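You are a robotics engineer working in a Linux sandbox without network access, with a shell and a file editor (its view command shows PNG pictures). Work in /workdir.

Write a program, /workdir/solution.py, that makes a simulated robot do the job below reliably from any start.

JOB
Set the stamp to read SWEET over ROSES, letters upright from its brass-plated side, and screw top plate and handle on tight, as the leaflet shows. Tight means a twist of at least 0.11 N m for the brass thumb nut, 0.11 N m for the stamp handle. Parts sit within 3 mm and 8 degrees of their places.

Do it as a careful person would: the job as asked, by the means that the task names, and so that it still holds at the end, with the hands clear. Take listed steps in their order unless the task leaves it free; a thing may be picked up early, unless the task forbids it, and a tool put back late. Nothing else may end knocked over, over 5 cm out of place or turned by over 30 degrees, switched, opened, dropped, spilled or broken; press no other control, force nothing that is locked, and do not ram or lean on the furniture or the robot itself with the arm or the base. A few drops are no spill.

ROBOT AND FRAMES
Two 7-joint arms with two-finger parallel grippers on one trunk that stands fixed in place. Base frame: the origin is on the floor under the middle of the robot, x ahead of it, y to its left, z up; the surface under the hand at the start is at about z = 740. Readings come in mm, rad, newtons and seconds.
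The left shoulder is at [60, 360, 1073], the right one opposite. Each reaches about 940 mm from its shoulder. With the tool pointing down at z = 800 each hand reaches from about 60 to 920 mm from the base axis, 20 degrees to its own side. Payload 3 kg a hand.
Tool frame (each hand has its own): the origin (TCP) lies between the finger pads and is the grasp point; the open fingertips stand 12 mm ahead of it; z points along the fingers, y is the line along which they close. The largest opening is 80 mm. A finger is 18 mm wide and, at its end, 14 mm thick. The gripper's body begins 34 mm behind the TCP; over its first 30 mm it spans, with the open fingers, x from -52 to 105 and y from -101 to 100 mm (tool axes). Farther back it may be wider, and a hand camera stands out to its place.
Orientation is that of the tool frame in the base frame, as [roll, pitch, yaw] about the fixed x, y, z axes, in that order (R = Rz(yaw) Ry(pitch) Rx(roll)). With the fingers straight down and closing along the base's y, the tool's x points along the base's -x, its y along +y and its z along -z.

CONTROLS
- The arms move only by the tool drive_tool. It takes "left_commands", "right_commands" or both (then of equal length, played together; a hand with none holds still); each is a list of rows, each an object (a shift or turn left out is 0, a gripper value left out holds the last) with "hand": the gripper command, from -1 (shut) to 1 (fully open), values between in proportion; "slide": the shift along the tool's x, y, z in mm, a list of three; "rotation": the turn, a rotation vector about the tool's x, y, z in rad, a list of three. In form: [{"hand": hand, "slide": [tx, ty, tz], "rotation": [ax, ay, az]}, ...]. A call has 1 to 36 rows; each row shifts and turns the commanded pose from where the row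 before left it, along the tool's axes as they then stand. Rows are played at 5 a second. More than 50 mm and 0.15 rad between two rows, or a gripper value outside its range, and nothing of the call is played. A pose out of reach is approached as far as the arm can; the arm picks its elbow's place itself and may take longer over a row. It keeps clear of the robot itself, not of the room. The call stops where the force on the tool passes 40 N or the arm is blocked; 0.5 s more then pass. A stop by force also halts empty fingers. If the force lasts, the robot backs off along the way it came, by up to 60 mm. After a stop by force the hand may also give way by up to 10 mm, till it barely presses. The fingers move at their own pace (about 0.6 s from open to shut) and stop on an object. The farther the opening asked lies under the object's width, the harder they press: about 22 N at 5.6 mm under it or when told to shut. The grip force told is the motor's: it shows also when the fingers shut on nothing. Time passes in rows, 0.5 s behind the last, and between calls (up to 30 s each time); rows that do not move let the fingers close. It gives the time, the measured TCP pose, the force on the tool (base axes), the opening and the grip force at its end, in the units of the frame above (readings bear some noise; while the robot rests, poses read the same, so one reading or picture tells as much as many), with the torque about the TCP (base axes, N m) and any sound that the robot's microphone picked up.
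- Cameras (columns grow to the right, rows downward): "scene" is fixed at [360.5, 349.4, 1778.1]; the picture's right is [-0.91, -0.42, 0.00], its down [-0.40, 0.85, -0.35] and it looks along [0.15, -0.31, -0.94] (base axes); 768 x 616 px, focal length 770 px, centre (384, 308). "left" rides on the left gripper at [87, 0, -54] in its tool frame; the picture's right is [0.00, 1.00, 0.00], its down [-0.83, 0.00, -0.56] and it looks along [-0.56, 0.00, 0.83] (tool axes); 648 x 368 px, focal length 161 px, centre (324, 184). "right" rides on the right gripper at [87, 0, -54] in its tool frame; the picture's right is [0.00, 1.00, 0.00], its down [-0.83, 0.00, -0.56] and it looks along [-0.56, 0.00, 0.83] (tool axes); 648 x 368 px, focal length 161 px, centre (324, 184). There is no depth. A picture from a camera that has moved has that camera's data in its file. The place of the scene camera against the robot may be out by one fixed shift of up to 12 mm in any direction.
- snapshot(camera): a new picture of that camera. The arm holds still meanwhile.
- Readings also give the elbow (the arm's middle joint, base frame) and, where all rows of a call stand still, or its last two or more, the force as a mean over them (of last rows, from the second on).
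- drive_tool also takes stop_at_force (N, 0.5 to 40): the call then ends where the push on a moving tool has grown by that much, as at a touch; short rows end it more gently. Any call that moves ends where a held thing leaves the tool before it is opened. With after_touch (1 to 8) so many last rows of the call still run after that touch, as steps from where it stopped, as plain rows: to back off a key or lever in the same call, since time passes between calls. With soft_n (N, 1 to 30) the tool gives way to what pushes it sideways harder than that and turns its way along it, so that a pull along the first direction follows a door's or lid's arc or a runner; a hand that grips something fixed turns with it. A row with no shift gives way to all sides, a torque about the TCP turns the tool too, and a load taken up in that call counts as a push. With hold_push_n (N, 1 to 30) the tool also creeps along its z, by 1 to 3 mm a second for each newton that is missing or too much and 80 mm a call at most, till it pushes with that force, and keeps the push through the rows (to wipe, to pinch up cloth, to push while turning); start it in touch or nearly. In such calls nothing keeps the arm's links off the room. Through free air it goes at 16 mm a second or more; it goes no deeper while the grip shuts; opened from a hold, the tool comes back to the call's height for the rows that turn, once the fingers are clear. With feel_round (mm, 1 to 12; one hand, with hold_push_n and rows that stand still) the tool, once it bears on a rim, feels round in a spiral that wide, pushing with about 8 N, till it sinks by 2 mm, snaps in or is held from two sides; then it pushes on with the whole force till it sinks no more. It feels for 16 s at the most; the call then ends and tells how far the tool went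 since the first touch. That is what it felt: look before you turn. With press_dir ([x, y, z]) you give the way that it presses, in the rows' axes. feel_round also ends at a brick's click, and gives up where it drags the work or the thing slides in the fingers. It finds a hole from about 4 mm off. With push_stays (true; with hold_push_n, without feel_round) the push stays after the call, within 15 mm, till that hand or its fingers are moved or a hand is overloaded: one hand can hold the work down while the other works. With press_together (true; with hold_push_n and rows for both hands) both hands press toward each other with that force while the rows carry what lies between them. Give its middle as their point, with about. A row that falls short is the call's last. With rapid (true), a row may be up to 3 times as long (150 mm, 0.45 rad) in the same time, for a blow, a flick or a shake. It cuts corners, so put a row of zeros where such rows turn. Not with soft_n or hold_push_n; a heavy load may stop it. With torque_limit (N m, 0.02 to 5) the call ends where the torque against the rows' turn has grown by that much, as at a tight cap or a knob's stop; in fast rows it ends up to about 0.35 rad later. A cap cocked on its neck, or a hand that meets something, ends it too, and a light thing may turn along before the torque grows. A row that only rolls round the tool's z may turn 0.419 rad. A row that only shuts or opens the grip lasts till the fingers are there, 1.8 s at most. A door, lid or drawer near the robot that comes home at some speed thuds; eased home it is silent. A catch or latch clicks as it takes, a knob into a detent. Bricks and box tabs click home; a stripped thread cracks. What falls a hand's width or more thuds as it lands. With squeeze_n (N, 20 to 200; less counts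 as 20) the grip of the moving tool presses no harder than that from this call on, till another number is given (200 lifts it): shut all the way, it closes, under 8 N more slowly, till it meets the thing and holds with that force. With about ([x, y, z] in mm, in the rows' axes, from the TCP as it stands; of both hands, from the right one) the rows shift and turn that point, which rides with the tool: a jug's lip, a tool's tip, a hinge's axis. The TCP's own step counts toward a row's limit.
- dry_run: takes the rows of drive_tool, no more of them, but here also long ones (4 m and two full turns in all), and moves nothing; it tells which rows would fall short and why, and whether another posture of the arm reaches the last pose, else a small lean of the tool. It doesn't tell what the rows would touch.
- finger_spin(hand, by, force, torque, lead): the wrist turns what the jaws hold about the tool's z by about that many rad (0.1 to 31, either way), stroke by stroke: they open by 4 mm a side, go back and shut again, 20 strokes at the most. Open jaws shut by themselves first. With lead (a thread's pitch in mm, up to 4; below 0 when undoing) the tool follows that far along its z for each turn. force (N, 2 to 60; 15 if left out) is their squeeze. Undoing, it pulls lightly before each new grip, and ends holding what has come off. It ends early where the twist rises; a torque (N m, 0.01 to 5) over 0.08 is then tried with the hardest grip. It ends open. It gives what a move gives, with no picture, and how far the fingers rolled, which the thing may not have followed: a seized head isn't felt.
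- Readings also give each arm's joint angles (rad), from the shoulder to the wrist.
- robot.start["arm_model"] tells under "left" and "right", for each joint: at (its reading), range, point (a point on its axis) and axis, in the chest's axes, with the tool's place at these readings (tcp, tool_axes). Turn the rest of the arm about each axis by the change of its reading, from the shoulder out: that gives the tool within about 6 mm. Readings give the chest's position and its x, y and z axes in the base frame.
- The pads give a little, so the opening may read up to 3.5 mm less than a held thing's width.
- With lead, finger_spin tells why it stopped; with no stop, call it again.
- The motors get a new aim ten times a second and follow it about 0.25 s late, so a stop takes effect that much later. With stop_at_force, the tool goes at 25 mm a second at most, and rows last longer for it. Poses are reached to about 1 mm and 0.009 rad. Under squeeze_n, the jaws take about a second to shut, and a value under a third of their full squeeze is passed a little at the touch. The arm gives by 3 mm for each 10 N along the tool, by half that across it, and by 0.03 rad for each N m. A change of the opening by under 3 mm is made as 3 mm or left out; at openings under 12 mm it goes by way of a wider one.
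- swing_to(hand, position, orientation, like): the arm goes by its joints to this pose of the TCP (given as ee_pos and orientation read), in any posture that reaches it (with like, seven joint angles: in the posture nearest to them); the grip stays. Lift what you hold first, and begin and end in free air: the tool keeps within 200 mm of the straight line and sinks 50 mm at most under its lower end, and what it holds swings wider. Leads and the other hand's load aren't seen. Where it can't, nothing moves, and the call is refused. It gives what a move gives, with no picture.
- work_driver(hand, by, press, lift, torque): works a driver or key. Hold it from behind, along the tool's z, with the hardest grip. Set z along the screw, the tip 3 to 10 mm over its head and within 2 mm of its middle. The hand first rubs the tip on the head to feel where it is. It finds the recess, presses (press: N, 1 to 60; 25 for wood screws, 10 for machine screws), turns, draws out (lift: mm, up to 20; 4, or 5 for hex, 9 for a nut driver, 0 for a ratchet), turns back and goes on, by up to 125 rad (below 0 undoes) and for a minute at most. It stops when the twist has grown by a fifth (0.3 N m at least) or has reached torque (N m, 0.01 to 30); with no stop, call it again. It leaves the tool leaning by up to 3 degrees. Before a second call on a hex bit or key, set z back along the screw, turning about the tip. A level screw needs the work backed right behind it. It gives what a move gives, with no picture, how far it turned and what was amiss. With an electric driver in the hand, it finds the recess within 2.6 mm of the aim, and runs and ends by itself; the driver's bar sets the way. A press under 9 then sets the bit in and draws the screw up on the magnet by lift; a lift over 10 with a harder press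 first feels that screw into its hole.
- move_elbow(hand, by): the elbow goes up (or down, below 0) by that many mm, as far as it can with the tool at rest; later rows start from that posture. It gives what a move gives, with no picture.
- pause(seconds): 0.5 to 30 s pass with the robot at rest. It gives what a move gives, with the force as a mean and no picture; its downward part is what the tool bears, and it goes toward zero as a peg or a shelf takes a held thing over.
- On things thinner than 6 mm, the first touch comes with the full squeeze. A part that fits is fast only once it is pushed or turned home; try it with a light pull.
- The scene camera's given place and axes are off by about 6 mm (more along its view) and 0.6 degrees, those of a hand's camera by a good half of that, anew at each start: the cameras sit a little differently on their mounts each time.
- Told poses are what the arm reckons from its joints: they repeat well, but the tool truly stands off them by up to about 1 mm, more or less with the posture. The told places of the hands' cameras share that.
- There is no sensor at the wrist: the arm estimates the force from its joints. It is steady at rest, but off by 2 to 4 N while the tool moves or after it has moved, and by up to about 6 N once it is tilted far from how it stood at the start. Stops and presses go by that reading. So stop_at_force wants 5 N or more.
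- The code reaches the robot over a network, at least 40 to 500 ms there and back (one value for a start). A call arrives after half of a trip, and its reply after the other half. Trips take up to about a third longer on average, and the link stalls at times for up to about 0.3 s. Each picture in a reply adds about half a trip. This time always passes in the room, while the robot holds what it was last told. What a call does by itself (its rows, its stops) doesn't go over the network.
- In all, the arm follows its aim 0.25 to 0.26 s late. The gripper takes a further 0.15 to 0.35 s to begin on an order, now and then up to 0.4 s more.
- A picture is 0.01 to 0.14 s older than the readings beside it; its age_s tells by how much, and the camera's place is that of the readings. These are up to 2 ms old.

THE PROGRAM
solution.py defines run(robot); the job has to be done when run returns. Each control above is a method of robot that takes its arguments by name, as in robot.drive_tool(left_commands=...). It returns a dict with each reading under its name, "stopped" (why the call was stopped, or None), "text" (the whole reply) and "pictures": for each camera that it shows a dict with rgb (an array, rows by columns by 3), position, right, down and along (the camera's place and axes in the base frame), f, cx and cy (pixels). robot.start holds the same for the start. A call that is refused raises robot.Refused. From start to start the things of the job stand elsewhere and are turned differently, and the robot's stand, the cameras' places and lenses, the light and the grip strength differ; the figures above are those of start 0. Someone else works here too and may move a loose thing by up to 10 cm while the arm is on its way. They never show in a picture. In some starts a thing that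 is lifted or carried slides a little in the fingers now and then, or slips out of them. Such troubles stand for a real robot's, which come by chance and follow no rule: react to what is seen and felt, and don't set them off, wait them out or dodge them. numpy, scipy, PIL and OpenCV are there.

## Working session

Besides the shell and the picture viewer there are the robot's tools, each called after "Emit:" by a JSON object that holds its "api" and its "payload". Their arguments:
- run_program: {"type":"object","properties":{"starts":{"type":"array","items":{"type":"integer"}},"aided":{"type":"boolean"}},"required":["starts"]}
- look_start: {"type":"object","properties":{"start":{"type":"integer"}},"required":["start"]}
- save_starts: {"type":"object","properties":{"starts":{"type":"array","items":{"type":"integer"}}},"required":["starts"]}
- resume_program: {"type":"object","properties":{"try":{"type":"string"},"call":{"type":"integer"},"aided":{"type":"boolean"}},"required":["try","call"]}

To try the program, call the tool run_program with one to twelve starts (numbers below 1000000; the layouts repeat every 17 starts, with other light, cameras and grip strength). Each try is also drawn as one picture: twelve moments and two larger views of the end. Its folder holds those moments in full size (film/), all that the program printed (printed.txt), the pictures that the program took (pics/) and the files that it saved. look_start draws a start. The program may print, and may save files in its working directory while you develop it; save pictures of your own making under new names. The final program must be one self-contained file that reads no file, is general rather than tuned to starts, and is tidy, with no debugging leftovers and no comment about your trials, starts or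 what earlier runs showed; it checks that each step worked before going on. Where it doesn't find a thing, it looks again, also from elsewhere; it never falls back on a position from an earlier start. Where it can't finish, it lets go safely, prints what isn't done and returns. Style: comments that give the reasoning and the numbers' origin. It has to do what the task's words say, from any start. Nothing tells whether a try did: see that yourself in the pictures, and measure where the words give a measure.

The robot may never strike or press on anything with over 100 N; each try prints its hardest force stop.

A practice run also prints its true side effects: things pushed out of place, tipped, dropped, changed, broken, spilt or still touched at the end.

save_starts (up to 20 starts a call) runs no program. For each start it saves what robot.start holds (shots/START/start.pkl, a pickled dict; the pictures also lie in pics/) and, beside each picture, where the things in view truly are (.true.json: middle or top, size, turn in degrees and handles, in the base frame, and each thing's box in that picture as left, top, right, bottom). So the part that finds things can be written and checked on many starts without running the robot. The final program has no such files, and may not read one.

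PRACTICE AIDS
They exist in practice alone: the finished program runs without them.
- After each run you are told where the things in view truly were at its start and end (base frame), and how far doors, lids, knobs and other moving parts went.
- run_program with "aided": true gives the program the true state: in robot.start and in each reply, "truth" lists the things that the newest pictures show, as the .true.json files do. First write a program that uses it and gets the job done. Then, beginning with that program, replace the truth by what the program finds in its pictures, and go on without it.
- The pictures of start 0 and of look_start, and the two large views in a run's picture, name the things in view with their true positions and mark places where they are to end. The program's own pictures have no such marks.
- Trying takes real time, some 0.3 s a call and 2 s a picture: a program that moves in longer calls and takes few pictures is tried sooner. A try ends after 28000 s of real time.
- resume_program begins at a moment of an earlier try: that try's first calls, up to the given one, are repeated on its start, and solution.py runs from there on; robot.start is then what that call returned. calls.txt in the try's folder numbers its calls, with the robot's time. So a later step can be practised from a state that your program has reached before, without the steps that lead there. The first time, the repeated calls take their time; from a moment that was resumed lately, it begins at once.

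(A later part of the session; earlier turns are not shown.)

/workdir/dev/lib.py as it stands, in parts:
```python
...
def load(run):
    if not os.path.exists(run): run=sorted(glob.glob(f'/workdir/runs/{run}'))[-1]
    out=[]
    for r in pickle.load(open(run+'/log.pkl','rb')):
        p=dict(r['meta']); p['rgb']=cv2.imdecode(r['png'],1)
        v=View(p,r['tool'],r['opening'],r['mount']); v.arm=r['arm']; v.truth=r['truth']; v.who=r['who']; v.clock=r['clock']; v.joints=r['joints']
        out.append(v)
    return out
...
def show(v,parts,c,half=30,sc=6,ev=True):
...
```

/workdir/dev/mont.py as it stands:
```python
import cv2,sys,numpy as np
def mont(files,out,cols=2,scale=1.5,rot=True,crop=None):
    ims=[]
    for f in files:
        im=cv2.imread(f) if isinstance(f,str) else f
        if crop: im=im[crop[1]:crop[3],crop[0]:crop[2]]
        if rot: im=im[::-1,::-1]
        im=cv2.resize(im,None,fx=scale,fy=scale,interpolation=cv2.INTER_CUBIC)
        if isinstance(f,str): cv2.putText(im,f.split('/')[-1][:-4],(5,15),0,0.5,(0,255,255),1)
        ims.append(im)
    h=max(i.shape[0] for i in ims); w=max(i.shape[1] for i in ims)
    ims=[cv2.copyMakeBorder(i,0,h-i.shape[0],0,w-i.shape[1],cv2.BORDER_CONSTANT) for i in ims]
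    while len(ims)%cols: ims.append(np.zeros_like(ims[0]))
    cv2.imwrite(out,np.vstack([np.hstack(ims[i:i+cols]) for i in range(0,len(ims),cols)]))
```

```bash
cd /workdir; sed -n 116,137p runs/022_start57/trace.txt | cut -c1-220; echo; sed -n 13,45p runs/022_start60/trace.txt | cut -c1-200; echo;  sed -n 160,200p runs/022_start60/trace.txt | cut -c1-200
```

```text
[398  610.9] ==  letter 5 of ROSES S
[398  610.9]   plan SHIFT None [545. 301. 750.] tilt 1.6 right cost 1.5 [ 0.06 -0.52] > [0.52 1.05] [ 406. -196.] 37.0
[402  625.0]   recog #88 (None, np.float32(0.87), array([ 0.62, -0.38,  0.  ])) dz 0.25 T:block [ 0.42  0.36 -0.5 ] tilt 90
[407  632.1]   picked w 18.4 miss [-0.02 -0.34 -0.03]
[411  641.9]     touch in put_down [0.2  0.71 7.52] [-1.1, 2.5, 1.6]
[413  644.6]   plan SHIFT None [ 400. -199.  756.] tilt 0.0 left cost 0.7 [-1.05  0.  ] > [-1.57  0.  ] [ 460. -160.] 37.0
[418  655.9]   recog #89 ('S', 0.91, array([0.67, 0.04, 0.  ])) dz 0.00 T:block [ 0.06  0.23 -0.  ] tilt 0
[418  655.9]   plan seat S [ 401. -199.  756.] tilt 0.0 left cost 1.1 [-2.62  0.  ] > [-1.57  0.  ] [755.  97.] 37.0
[422  660.9]   recog #90 ('S', 0.88, array([-0.32,  0.16,  0.  ])) dz 0.00 T:block [ 0.38  0.07 -0.  ] tilt 0
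[425  666.2]   picked w 18.4 miss [-0.25  0.28 -0.5 ]
[427  669.7]      * drive_tool left stopped in row 9 (left hand): the held thing left the tool; the commanded pose is now the measured one [] [555.7, -69.1, 842.5] 0.0 
[427  669.7] !!! MISHAP in cross the block slipped out of the fingers
[499  756.8] survey [771.94 140.41 740.  ] ['handl~1.6[666  24]', 'block~1.6[ 539 -143]', 'thumb[621 422]', 'thumb[684 316]', 'top p[647 140]'] [array([1.64, 2.17, 3.21]), array([-3.1 ,  0.46, -2.12])]
[499  756.8] ==  letter 5 of ROSES S
[499  756.8]   plan SHIFT None [ 539. -143.  750.] tilt 1.6 right cost 1.4 [ 1.82 -0.52] > [0.52 1.05] [ 406. -196.] 37.0
[502  790.6]   recog #125 ('E', 0.72, array([ 0.26, -5.62,  6.5 ])) dz -0.04 T:block [-1.21  6.05 -7.  ] tilt 90
[502  790.6] !!! MISHAP in choose its part was not found
[576  876.7] survey [771.95 140.56 740.  ] ['handl~1.6[666  25]', 'block~1.6[ 539 -143]', 'thumb[621 421]', 'thumb[684 316]', 'top p[647 140]'] [array([1.66, 2.02, 3.46]), array([-3.1 ,  0.31, -2.22])]
[576  876.7] ==  letter 5 of ROSES S
[576  876.7]   plan SHIFT None [ 539. -143.  750.] tilt 1.6 right cost 1.4 [ 1.82 -0.52] > [0.52 1.05] [ 406. -196.] 37.0
[579  910.6]   recog #160 ('E', 0.7, array([ 0.27, -6.03,  6.5 ])) dz 0.07 T:block [-1.29  5.92 -7.  ] tilt 90
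[579  910.6] !!! MISHAP in choose its part was not found

[ 83  148.7]   face verify 0.94 tool-frame shift [ 0.3 -0.3 -0. ] T:block [-0.67  0.66  0.  ] tilt 0
[ 83  148.7] ==  letter 2 of SWEET W
[ 83  148.7]   plan SHIFT None [610. 336. 750.] tilt 1.6 left cost 0.9 [-2.06 -0.52] > [-0.52  1.05] [406. 256.] 37.0
[ 86  156.0]   recog #27 ('E', 0.69, array([2.89, 4.8 , 6.5 ])) dz 0.15 T:block [-3.6  -5.43 -7.  ] tilt 90
[ 86  156.0] !!! MISHAP in choose its part was not found
[158  249.0] survey [722.26 -10.23 740.  ] ['E[632 187]', 'E[ 777 -301]', 'O[ 640 -128]', 'R[ 502 -230]', 'T[778 263]', 'E[783 -86]', 'S[ 744 -117]', 'S[ 908 -245]', 'handl~1.6[ 579 -239]', 'block~1.6
[158  249.0] ==  letter 2 of SWEET W
[158  249.0]   plan SHIFT None [610. 335. 750.] tilt 1.6 left cost 0.9 [-2.1  -0.52] > [-0.52  1.05] [406. 256.] 37.0
[162  287.1]   recog #62 ('E', 0.71, array([4.11, 5.13, 6.5 ])) dz 0.01 T:block [-4.76 -5.19 -7.  ] tilt 90
[162  287.1] !!! MISHAP in choose its part was not found
[234  379.5] survey [722.26 -10.17 740.  ] ['E[632 187]', 'O[ 640 -128]', 'E[ 776 -301]', 'T[778 264]', 'R[ 502 -230]', 'S[ 745 -117]', 'E[784 -86]', 'S[ 908 -245]', 'handl~1.6[ 579 -239]', 'block~1.6
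[234  379.5] ==  letter 2 of SWEET W
[234  379.5]   plan SHIFT None [610. 335. 750.] tilt 1.6 left cost 0.9 [-2.1  -0.52] > [-0.52  1.05] [406. 256.] 37.0
[238  419.1]   recog #97 ('E', 0.69, array([3.94, 4.66, 6.5 ])) dz -0.17 T:block [-4.89 -4.71 -7.  ] tilt 90
[238  419.1] !!! MISHAP in choose its part was not found
[268  457.9]      * swing_to left None [] [398.5, 248.6, 930.8] 79.9 [-0.321, -0.419, 0.716]
[307  510.7]      * swing_to right None [] [398.9, -269.2, 930.1] 79.6 [-0.387, -0.442, 0.733]
[317  522.9] survey [722.19 -10.19 740.  ] ['E[632 187]', 'O[ 640 -128]', 'E[ 776 -301]', 'T[778 264]', 'R[ 502 -230]', 'S[ 744 -117]', 'E[783 -86]', 'S[ 908 -245]', 'handl~1.6[ 579 -239]', 'block~1.6
[317  522.9] ==  letter 2 of SWEET W
[317  522.9]   plan SHIFT None [610. 336. 750.] tilt 1.6 left cost 0.9 [-2.1  -0.52] > [-0.52  1.05] [406. 256.] 37.0
[321  560.4]   recog #132 (None, np.float32(0.87), array([-0.44, -0.81,  0.  ])) dz -0.06 T:block [-0.55  0.29 -0.5 ] tilt 90
[325  566.7]   picked w 18.4 miss [0.61 0.26 0.53]
[329  576.0]     touch in put_down [0.1  0.39 7.42] [-2.3, -0.2, 3.0]
[331  578.8]   plan SHIFT None [399. 261. 756.] tilt 0.0 right cost 0.7 [2.62 0.  ] > [1.57 0.  ] [460. 140.] 37.0
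[336  589.5]   recog #133 ('W', 0.94, array([-0.44,  0.83,  0.  ])) dz 0.00 T:block [ 0.03 -0.56 -0.26] tilt 0
[336  589.5]   plan seat W [399. 262. 756.] tilt 0.0 right cost 1.4 [1.05 0.  ] > [1.57 0.  ] [739.  12.] 37.0
[340  594.7]   recog #134 ('W', 0.93, array([ 0.78, -0.45,  0.  ])) dz 0.00 T:block [-0.75 -0.11 -0.26] tilt 0
[345  601.9]   picked w 18.4 miss [ 0.22  0.39 -0.57]
[348  607.1]   holder #135 [722.46  -9.78] -0.4 [-0.29 -0.03] 2.1 dz 0.60
[348  607.1]   face aim 0.8 tool-frame shift [ 0.3 -0.3 -0. ] T:block [ 0.11 -0.42 -0.17] tilt 1
[350  611.3]     peck [0.   0.15] -> [0.06 0.36 8.27] False [-0.8, 0.4, 1.7]
[358  622.8]     gap right -0.2
[360  623.8]   holder #136 [722.43  -9.41] 0.2 [-0.09  0.05] 0.9 dz 0.13

[670 1345.1] ==  the right thumb nut 
[670 1345.1]   plan seat None [787. 102. 756.] tilt 0.0 left cost 3.2 [-0.  0.] > [-1.57  0.  ] [723. -78.] 36.0
[674 1349.5]   recog #167 (None, np.float32(0.78), array([ 1.56, -0.38,  0.  ])) dz 0.04 T:b nut [-1.42  0.5   0.  ] tilt 0
[677 1354.8]   picked w 17.3 miss [-0.42 -0.11 -0.25]
[680 1359.3]   holder #168 [722.22 -10.47] -0.3 [-0.03 -0.53] -2.2 dz 0.04
[681 1361.0]      * drive_tool left stopped in row 2 (left hand): the held thing left the tool; the commanded pose is now the measured one [] [722.5, -78.4, 820.5] 0.0 
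[681 1361.0] !!! MISHAP in insert the thumb nut slipped out of the fingers
[753 1454.0] survey [722.37 -10.38 740.  ] ['handl~1.6[ 579 -239]', 'thumb[724 -77]'] [array([-1.47,  1.71,  1.75]), array([ 1.53, -1.03, -0.23])]
[753 1454.0] ==  the right thumb nut 
[758 1492.5]     gap right 4.8
[761 1558.6]      * finger_spin right None ['fingers rolled: 18.326', 'strokes: 7', 'ELBOW [319.8, -220.1, 1211.9]'] [722.2, -77.9, 804.4] 28.1 
[768 1571.4]     gap right 2.4
[771 1637.4]      * finger_spin right None ['fingers rolled: 18.326', 'strokes: 7', 'ELBOW [316.9, -211.0, 1209.1]'] [722.6, -78.6, 804.2] 27.7 
[778 1651.1]     gap right 0.2
[781 1691.3]      * finger_spin right the twist at the wrist rose to the torque asked for ['fingers rolled: 3.176', 'strokes: 5', 'ELBOW [343.0, -272.9, 1211.0]'] [722.1, -77.8, 804.5] 28.4 
[788 1701.5]     gap right 0.1
[791 1750.6]      * finger_spin right the twist at the wrist rose to the torque asked for ['fingers rolled: 3.176', 'strokes: 6', 'ELBOW [335.0, -253.0, 1214.0]'] [723.0, -77.9, 806.2] 27.4 
[798 1761.5]     gap right 0.0
[798 1761.5] ==  the handle 
[798 1761.5]   plan SHIFT None [ 579. -239.  763.] tilt 1.6 left cost 1.4 [-1.22 -0.52] > [-1.05  1.05] [402.  37.] 46.0
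[802 1776.6]   recog #203 (None, np.float32(0.91), array([-0.38,  0.62,  0.  ])) dz -0.35 T:andle [ 0.41 -1.25  0.  ] tilt 90
[807 1784.9]   picked w 26.3 miss [0.43 0.49 0.17]
[808 1786.4]      * drive_tool left stopped in row 3 (left hand): the held thing left the tool; the commanded pose is now the measured one [] [574.2, -228.3, 841.6] 0.0 
[808 1786.4] !!! MISHAP in cross the handle slipped out of the fingers
[879 1880.6] survey [722.49 -10.45 740.  ] ['handl~1.4[ 579 -243]', 'block~1.6[ 819 -358]'] [array([-1.53,  1.85,  1.79]), array([ 1.76, -1.02, -0.19])]
[879 1880.6] ==  the handle 
[879 1880.6]   plan SHIFT None [ 579. -243.  762.] tilt 1.4 left cost 0.9 [-1.22 -0.24] > [-1.05  1.14] [401.  38.] 46.0
[882 1918.7]   recog #238 (None, np.float32(0.94), array([-0.38,  0.56,  0.  ])) dz -0.40 T:andle [-0.09 -0.88  0.  ] tilt 79
[887 1925.5]   picked w 26.3 miss [-0.2  -0.13  0.04]
[891 1933.4]     touch in put_down [ 0.16 -0.26 12.37] [-2.5, -0.4, 1.7]
[893 1936.3]   plan seat None [400.  40. 761.] tilt 0.0 right cost 1.2 [1.57 0.  ] > [1.04 0.  ] [722. -11.] 46.0
[898 1945.8]   recog #239 (None, np.float32(0.86), array([-1.38,  5.19,  0.  ])) dz -0.60 T:andle [-0.83 -0.9   0.2 ] tilt 0
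[898 1945.8]   plan seat None [399.  45. 761.] tilt 0.0 right cost 1.2 [1.57 0.  ] > [1.04 0.  ] [722. -11.] 46.0
[902 1948.7]   recog #240 (None, np.float32(0.88), array([-0.62,  0.19,  0.  ])) dz -0.13 T:andle [-0.2  -1.09  0.2 ] tilt 0
[906 1955.0]   picked w 26.3 miss [-0.19 -0.    0.07]
[908 1957.5]      * drive_tool right stopped in row 4 (right hand): the held thing left the tool; the commanded pose is now the measured one [] [481.5, 30.4, 842.1] 0.0 
[908 1957.5] !!! MISHAP in cross the handle slipped out of the fingers
[982 2052.6] survey [722.55 -10.5  740.  ] ['handl[436  37]'] [array([-1.53,  1.82,  1.8 ]), array([ 1.82, -1.05, -0.24])]
[982 2052.6] ==  the handle 
[982 2052.6]   plan seat None [436.  37. 761.] tilt 0.0 right cost 1.1 [1.57 0.  ] > [1.05 0.  ] [723. -11.] 46.0
[985 2086.4]   recog #275 (None, np.float32(0.86), array([0.38, 1.  , 0.  ])) dz -0.60 T:andle [-0.95 -0.16  0.  ] tilt 0
```

```bash
cd /workdir; export OMP_NUM_THREADS=1 OPENBLAS_NUM_THREADS=1; awk '/== +the right thumb nut/{f=1} f' runs/022_start61/trace.txt | cut -c1-200 | sed 's/\[array(\[[-0-9. ,]*\]), array.*//' | head -48; cat > /tmp/a.py <<'EOF'
exec(open('dev/lib.py').read())
ims=[]
for run,i,c in (('022_start57',125,(539,-143,750)),('022_start60',27,(610,336,750))):
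    v=load(run)[i]; ims.append(show(v,[],np.array(c,float),35,5,False))
V=load('022_start61'); n=len(V)
idx=[i for i,v in enumerate(V) if 'confirm' in v.who][-60:]
print(idx)
for i in idx[-50::9][:6]:
    v=V[i]; t=[t for t in v.truth if t['name'][-5:]=='b nut' and t['centre'][0]<600]
    print(i,t[0]['centre'],t[0]['tilt']) if t else None
    ims.append(show(v,[],np.array((549,-41,758.)),35,5,False))
cv2.imwrite('viz/a.png',mont(ims,4))
EOF
python3 /tmp/a.py
```

```text
[701 1354.6] ==  the right thumb nut 
[701 1354.6]   plan seat None [578. -53. 756.] tilt 0.0 right cost 1.6 [2.62 0.  ] > [1.05 0.  ] [ 671. -128.] 36.0
[706 1364.7]   recog #167 (None, np.float32(0.66), array([-0.38, -0.62,  0.  ])) dz 0.60 T:b nut [0.29 1.58 0.  ] tilt 0
[709 1369.8]   picked w 16.8 miss [-0.03  0.33 -0.4 ]
[710 1371.3]      * drive_tool right stopped in row 4 (right hand): the held thing left the tool; the commanded pose is now the measured one [] [577.4, -54.0, 842.2] 0.0 
[710 1371.3] !!! MISHAP in cross the thumb nut slipped out of the fingers
[776 1461.4]      * swing_to right None [] [404.0, -334.5, 930.3] 80.0 [-0.44, -0.429, 0.59]
[787 1474.2] survey [671.06 -60.76 740.  ] ['handl~1.4[408  71]', 'thumb~1.6[548 -43]'] 
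[787 1474.2] ==  the right thumb nut 
[787 1474.2]   plan SHIFT None [548. -43. 758.] tilt 1.6 right cost 3.2 [ 1.31 -0.24] > [0.52 0.83] [ 392. -193.] 36.0
[790 1507.9]   recog #202 (None, np.float32(0.68), array([0.62, 4.62, 0.  ])) dz 0.28 T:b nut [-1.21 -3.96  0.  ] tilt 87
[790 1507.9]   plan SHIFT None [548. -38. 758.] tilt 1.6 right cost 3.2 [ 1.39 -0.24] > [0.52 0.83] [ 392. -193.] 36.0
[794 1516.2]   recog #203 (None, np.float32(0.72), array([ 0.56, -0.62,  0.  ])) dz 0.34 T:b nut [-1.77 -3.33  0.  ] tilt 87
[799 1524.4] !!! MISHAP in pick the grip on the thumb nut failed
[867 1617.6]      * swing_to right None [] [393.7, -307.3, 930.1] 80.0 [-0.463, -0.489, 0.717]
[878 1633.8] survey [671.05 -60.65 740.  ] ['handl~1.4[407  71]', 'thumb~1.6[549 -42]'] 
[878 1633.8] ==  the right thumb nut 
[878 1633.8]   plan SHIFT None [549. -42. 758.] tilt 1.6 right cost 3.2 [ 1.31 -0.24] > [0.52 0.83] [ 392. -193.] 36.0
[881 1668.2]   recog #238 (None, np.float32(0.56), array([0.62, 3.19, 0.  ])) dz 0.30 T:b nut [-0.18 -2.3   0.  ] tilt 87
[881 1668.2]   plan SHIFT None [549. -39. 758.] tilt 1.6 left cost 3.5 [-2.15  0.7 ] > [ 2.62 -0.37] [432. -87.] 36.0
[886 1687.2]   recog #239 (None, np.float32(0.92), array([-0.19, -0.44,  0.  ])) dz -0.33 T:b nut [ 0.01 -1.86  0.  ] tilt 87
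[886 1687.2]   plan SHIFT None [549. -39. 758.] tilt 1.6 right cost 3.2 [ 1.31 -0.24] > [0.52 0.83] [ 392. -193.] 36.0
[891 1703.8]   recog #240 (None, np.float32(0.59), array([0.62, 0.38, 0.  ])) dz 0.42 T:b nut [-0.61 -2.24  0.  ] tilt 87
[891 1703.8]   plan SHIFT None [550. -39. 758.] tilt 1.6 left cost 3.5 [-2.15  0.7 ] > [ 2.62 -0.37] [432. -87.] 36.0
[896 1722.0]   recog #241 (None, np.float32(0.92), array([-0.44, -1.19,  0.  ])) dz -0.12 T:b nut [-0.18 -1.05  0.  ] tilt 87
[896 1722.0]   plan SHIFT None [549. -40. 758.] tilt 1.6 right cost 3.2 [ 1.31 -0.24] > [0.52 0.83] [ 392. -193.] 36.0
[901 1737.9]   recog #242 (None, np.float32(0.63), array([0.37, 0.19, 0.  ])) dz 0.43 T:b nut [-0.55 -1.24  0.  ] tilt 87
[901 1737.9]   plan SHIFT None [550. -40. 758.] tilt 1.6 left cost 3.5 [-2.15  0.7 ] > [ 2.62 -0.37] [432. -87.] 36.0
[906 1755.1]   recog #243 (None, np.float32(0.89), array([-0.75,  0.44,  0.  ])) dz -0.17 T:b nut [ 0.2  -1.68  0.  ] tilt 87
[906 1755.1]   plan SHIFT None [549. -39. 758.] tilt 1.6 right cost 3.2 [ 1.31 -0.24] > [0.52 0.83] [ 392. -193.] 36.0
[911 1771.2]   recog #244 (None, np.float32(0.6), array([0.37, 0.44, 0.  ])) dz 0.44 T:b nut [-0.18 -2.11  0.  ] tilt 87
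[911 1771.2]   plan SHIFT None [549. -39. 758.] tilt 1.6 left cost 3.5 [-2.15  0.7 ] > [ 2.62 -0.37] [432. -87.] 36.0
[916 1789.3]   recog #245 (None, np.float32(0.9), array([-0.19, -0.62,  0.  ])) dz -0.10 T:b nut [ 0.01 -1.49  0.  ] tilt 87
[916 1789.3]   plan SHIFT None [549. -40. 758.] tilt 1.6 right cost 3.2 [ 1.31 -0.24] > [0.52 0.83] [ 392. -193.] 36.0
[921 1806.6]   recog #246 (None, np.float32(0.63), array([0.38, 0.44, 0.  ])) dz 0.28 T:b nut [-0.36 -1.93  0.  ] tilt 87
[921 1806.6]   plan SHIFT None [549. -39. 758.] tilt 1.6 left cost 3.5 [-2.15  0.7 ] > [ 2.62 -0.37] [432. -87.] 36.0
[926 1826.9]   recog #247 (None, np.float32(0.92), array([-0.56, -1.  ,  0.  ])) dz -0.05 T:b nut [ 0.2  -0.93  0.  ] tilt 87
[926 1826.9]   plan SHIFT None [549. -40. 758.] tilt 1.6 right cost 3.2 [ 1.31 -0.24] > [0.52 0.83] [ 392. -193.] 36.0
[931 1845.4]   recog #248 (None, np.float32(0.64), array([0.44, 1.44, 0.  ])) dz 0.41 T:b nut [-0.24 -2.36  0.  ] tilt 87
[931 1845.4]   plan SHIFT None [549. -39. 758.] tilt 1.6 left cost 3.5 [-2.15  0.7 ] > [ 2.62 -0.37] [432. -87.] 36.0
[936 1864.2]   recog #249 (None, np.float32(0.91), array([-0.56, -1.  ,  0.  ])) dz -0.03 T:b nut [ 0.32 -1.36  0.  ] tilt 87
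[936 1864.2]   plan SHIFT None [549. -40. 758.] tilt 1.6 right cost 3.2 [ 1.31 -0.24] > [0.52 0.83] [ 392. -193.] 36.0
[941 1880.5]   recog #250 (None, np.float32(0.59), array([0.44, 1.44, 0.  ])) dz 0.41 T:b nut [-0.11 -2.8   0.  ] tilt 87
[941 1880.5]   plan SHIFT None [549. -38. 758.] tilt 1.6 left cost 3.5 [-2.15  0.7 ] > [ 2.62 -0.37] [432. -87.] 36.0
[946 1898.4]   recog #251 (None, np.float32(0.91), array([-0.19, -1.44,  0.  ])) dz -0.33 T:b nut [ 0.07 -1.36  0.  ] tilt 87
[946 1898.4]   plan SHIFT None [549. -40. 758.] tilt 1.6 right cost 3.2 [ 1.31 -0.24] > [0.52 0.83] [ 392. -193.] 36.0
[951 1914.3]   recog #252 (None, np.float32(0.59), array([0.62, 0.38, 0.  ])) dz 0.26 T:b nut [-0.55 -1.74  0.  ] tilt 87
[951 1914.3]   plan SHIFT None [550. -39. 758.] tilt 1.6 left cost 3.5 [-2.15  0.7 ] > [ 2.62 -0.37] [432. -87.] 36.0
[82, 85, 86, 87, 122, 125, 128, 130, 165, 167, 202, 203, 238, 239, 240, 241, 242, 243, 244, 245, 246, 247, 248, 249, 250, 251, 252, 253, 288, 289, 290, 291, 292, 293, 294, 295, 296, 297, 298, 299, 300, 301, 302, 303, 338, 339, 340, 341, 342, 343, 344, 345, 346, 347, 348, 349, 350, 351, 352, 353]
202 [547.0, -42.0, 758.0] 87
245 [549.0, -41.0, 758.0] 87
288 [549.0, -41.0, 758.0] 87
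297 [549.0, -41.0, 758.0] 87
340 [549.0, -41.0, 758.0] 87
349 [549.0, -41.0, 758.0] 87Traceback (most recent call last):
  File "/tmp/a.py", line 12, in <module>
    cv2.imwrite('viz/a.png',mont(ims,4))
                            ~~~~^^^^^^^
  File "/workdir/dev/mont.py", line 14, in mont
    cv2.imwrite(out,np.vstack([np.hstack(ims[i:i+cols]) for i in range(0,len(ims),cols)]))
    ~~~~~~~~~~~^^^^^^^^^^^^^^^^^^^^^^^^^^^^^^^^^^^^^^^^^^^^^^^^^^^^^^^^^^^^^^^^^^^^^^^^^^^
cv2.error: OpenCV(4.12.0) :-1: error: (-5:Bad argument) in function 'imwrite'
> Overload resolution failed:
>  - Expected 'filename' to be a str or path-like object
>  - Expected 'filename' to be a str or path-like object
```

View /workdir/viz/a.png

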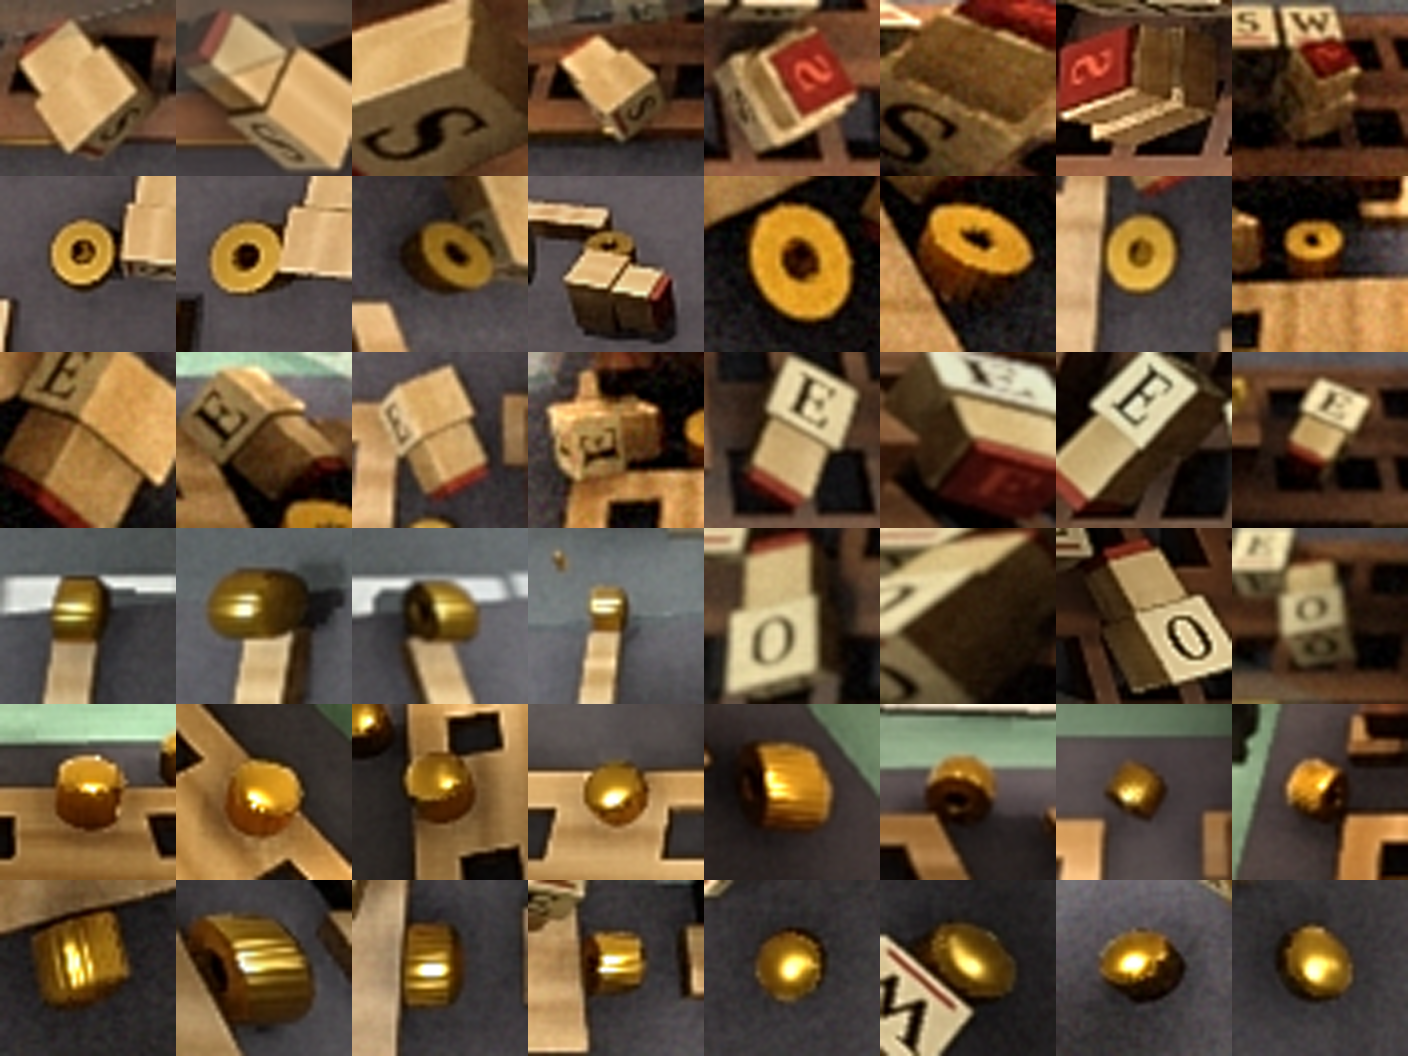

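```bash
cd /workdir; export OMP_NUM_THREADS=1 OPENBLAS_NUM_THREADS=1; cat dev/mont.py | head -8; cat > /tmp/a.py <<'EOF'
exec(open('dev/lib.py').read())
ims=[]
for run,i,c in (('022_start57',125,(539,-143,750)),('022_start60',27,(610,336,750))):
    v=load(run)[i]; ims.append(show(v,[],np.array(c,float),35,4,False))
V=load('022_start61')
for i in (202,203,238,239,240,241):
    ims.append(show(V[i],[],np.array((549,-41,758.)),35,4,False))
cv2.imwrite('viz/a.png',np.vstack([np.hstack(ims[:4]),np.hstack(ims[4:])]))
print([t for t in V[241].truth if 'nut' in t['name']])
EOF
python3 /tmp/a.py
```

```text
import cv2,sys,numpy as np
def mont(files,out,cols=2,scale=1.5,rot=True,crop=None):
    ims=[]
    for f in files:
        im=cv2.imread(f) if isinstance(f,str) else f
        if crop: im=im[crop[1]:crop[3],crop[0]:crop[2]]
        if rot: im=im[::-1,::-1]
        im=cv2.resize(im,None,fx=scale,fy=scale,interpolation=cv2.INTER_CUBIC)
[{'name': 'brass thumb nut', 'centre': [672.0, 7.0, 796.0], 'size': [18.0, 18.0, 14.0], 'yaw': -118.0, 'tilt': 0, 'foot_top_z': [789.0, 803.0]}, {'name': 'brass thumb nut', 'centre': [549.0, -41.0, 758.0], 'size': [18.0, 18.0, 14.0], 'yaw': -6.0, 'tilt': 87, 'foot_top_z': [746.0, 770.0]}]
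```

View /workdir/viz/a.png

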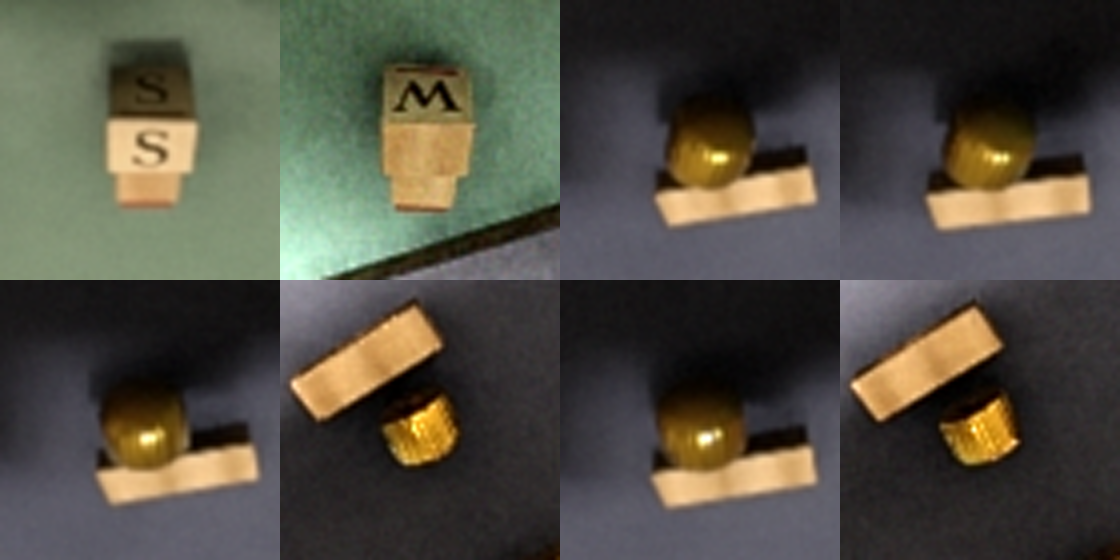

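```bash
cd /workdir; grep "holder #" runs/022_start53/trace.txt | awk '{print $1,$2,$3,$4,$5,$6,$7}' | sed 's/  */ /g' | tr '\n' ';' | cut -c1-1500; echo; echo; grep -n -A16 "== *the top plate" runs/022_start53/trace.txt | cut -c1-200; grep "holder #" runs/022_start54/trace.txt | sed 's/.*holder//; s/\].*//' | tr '\n' ';'
```

```text
[ 70 127.1] holder #25 [721.34 -60.49];[ 85 145.4] holder #26 [721.22 -60.86];[ 94 159.3] holder #28 [721.49 -60.75];[109 178.0] holder #29 [721.45 -60.88] -1.2;[119 191.4] holder #31 [721.51 -59.85] -0.6;[134 209.3] holder #32 [721.42 -60.61] -0.8;[143 221.9] holder #34 [721.05 -60.81] -3.7;[158 240.9] holder #35 [721.11 -60.81] -2.6;[167 255.7] holder #37 [721.18 -60.69] 0.5;[179 271.9] holder #38 [721.32 -60.66] -1.1;[188 284.3] holder #40 [720.84 -61.48] -4.0;[203 302.9] holder #41 [721.47 -61.64] -2.2;[212 315.7] holder #43 [721.79 -59.73] -0.4;[226 332.8] holder #44 [721.34 -60.92] -1.0;[236 354.0] holder #46 [721.82 -59.74] -2.4;[254 375.4] holder #47 [721.67 -59.67] 0.3;[286 439.5] holder #51 [721.38 -60.69] -1.2;[300 457.6] holder #52 [721.47 -60.42] -1.7;[311 475.9] holder #54 [721.84 -59.95] -0.5;[326 494.5] holder #55 [721.85 -59.2 ];[337 511.7] holder #57 [727.27 -60.25] 0.7;[360 548.0] holder #59 [727.29 -60.23] 0.1;[415 796.2] holder #62 [727.03 -60.25] -0.4;[483 1060.2] holder #65 [727.74 -60.07] 0.5;


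115:[326  494.5] ==  the top plate 
116-[326  494.5]   plan seat None [ 613. -117.  763.] tilt 0.1 right cost 2.0 [ 1.45 -0.08] > [1.57 0.  ] [722. -60.] 76.0
117-[330  502.6]   recog #56 (None, 0.76, array([-0.57, -0.75, -0.14])) dz 0.65 T:plate [1.   0.29 0.63] tilt 5
118-[334  508.7]   picked w 57.2 miss [-0.07 -1.02 -0.87]
119-[337  511.7]   holder #57 [727.27 -60.25] 0.7 [-0.07 -0.34] 2.2 dz 0.36
120-[342  519.6]     peck [0. 0.] -> [ 0.19  0.65 -0.61] True [0.1, -1.4, 0.1]
121-[349  529.4]     gap right 0.2
122-[349  529.4] ==  the left thumb nut 
123-[349  529.4]   plan seat None [745. 297. 747.] tilt 0.0 left cost 1.1 [-1.05  0.  ] > [-1.04  0.  ] [727.   6.] 36.0
124-[354  538.3]   recog #58 (None, np.float32(0.89), array([1.56, 0.81, 0.  ])) dz -0.02 T:b nut [-0.51  0.44  0.  ] tilt 0
125-[357  543.5]   picked w 16.5 miss [-0.3  -0.16  0.08]
126-[360  548.0]   holder #59 [727.29 -60.23] 0.1 [-0.29 -0.19] 1.2 dz -0.22
127-[362  552.1]     peck [0. 0.] -> [ 0.24 -0.24  4.6 ] True [-1.5, 1.8, 2.6]
128-[363  571.2]      * finger_spin left None ['fingers rolled: 6.283', 'strokes: 3', 'ELBOW [368.9, 288.1, 1151.9]'] [727.0, 6.5, 808.0] 27.7 
129-[370  584.5]     gap left 4.2
130-[373  651.3]      * finger_spin left None ['fingers rolled: 18.85', 'strokes: 7', 'ELBOW [368.1, 284.2, 1152.2]'] [726.7, 6.6, 803.3] 27.7 
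131-[380  664.7]     gap left 1.8
 #25 [672.42  40.29; #26 [672.52  40.12; #28 [672.81  40.14; #29 [672.51  40.41; #31 [672.62  40.29; #32 [672.58  40.34; #34 [672.33  40.17; #35 [672.47  40.21; #37 [671.8   41.25; #38 [671.81  41.19; #40 [672.65  40.12; #41 [672.69  40.28; #43 [672.16  40.86; #44 [672.24  40.8 ; #48 [671.55  41.13; #49 [671.65  41.4 ; #51 [672.09  41.23; #52 [671.82  40.97; #56 [672.41  41.66; #57 [672.32  40.85; #59 [672.56  40.67; #61 [672.65  40.24; #64 [672.9   40.24; #67 [673.34  40.39;
```

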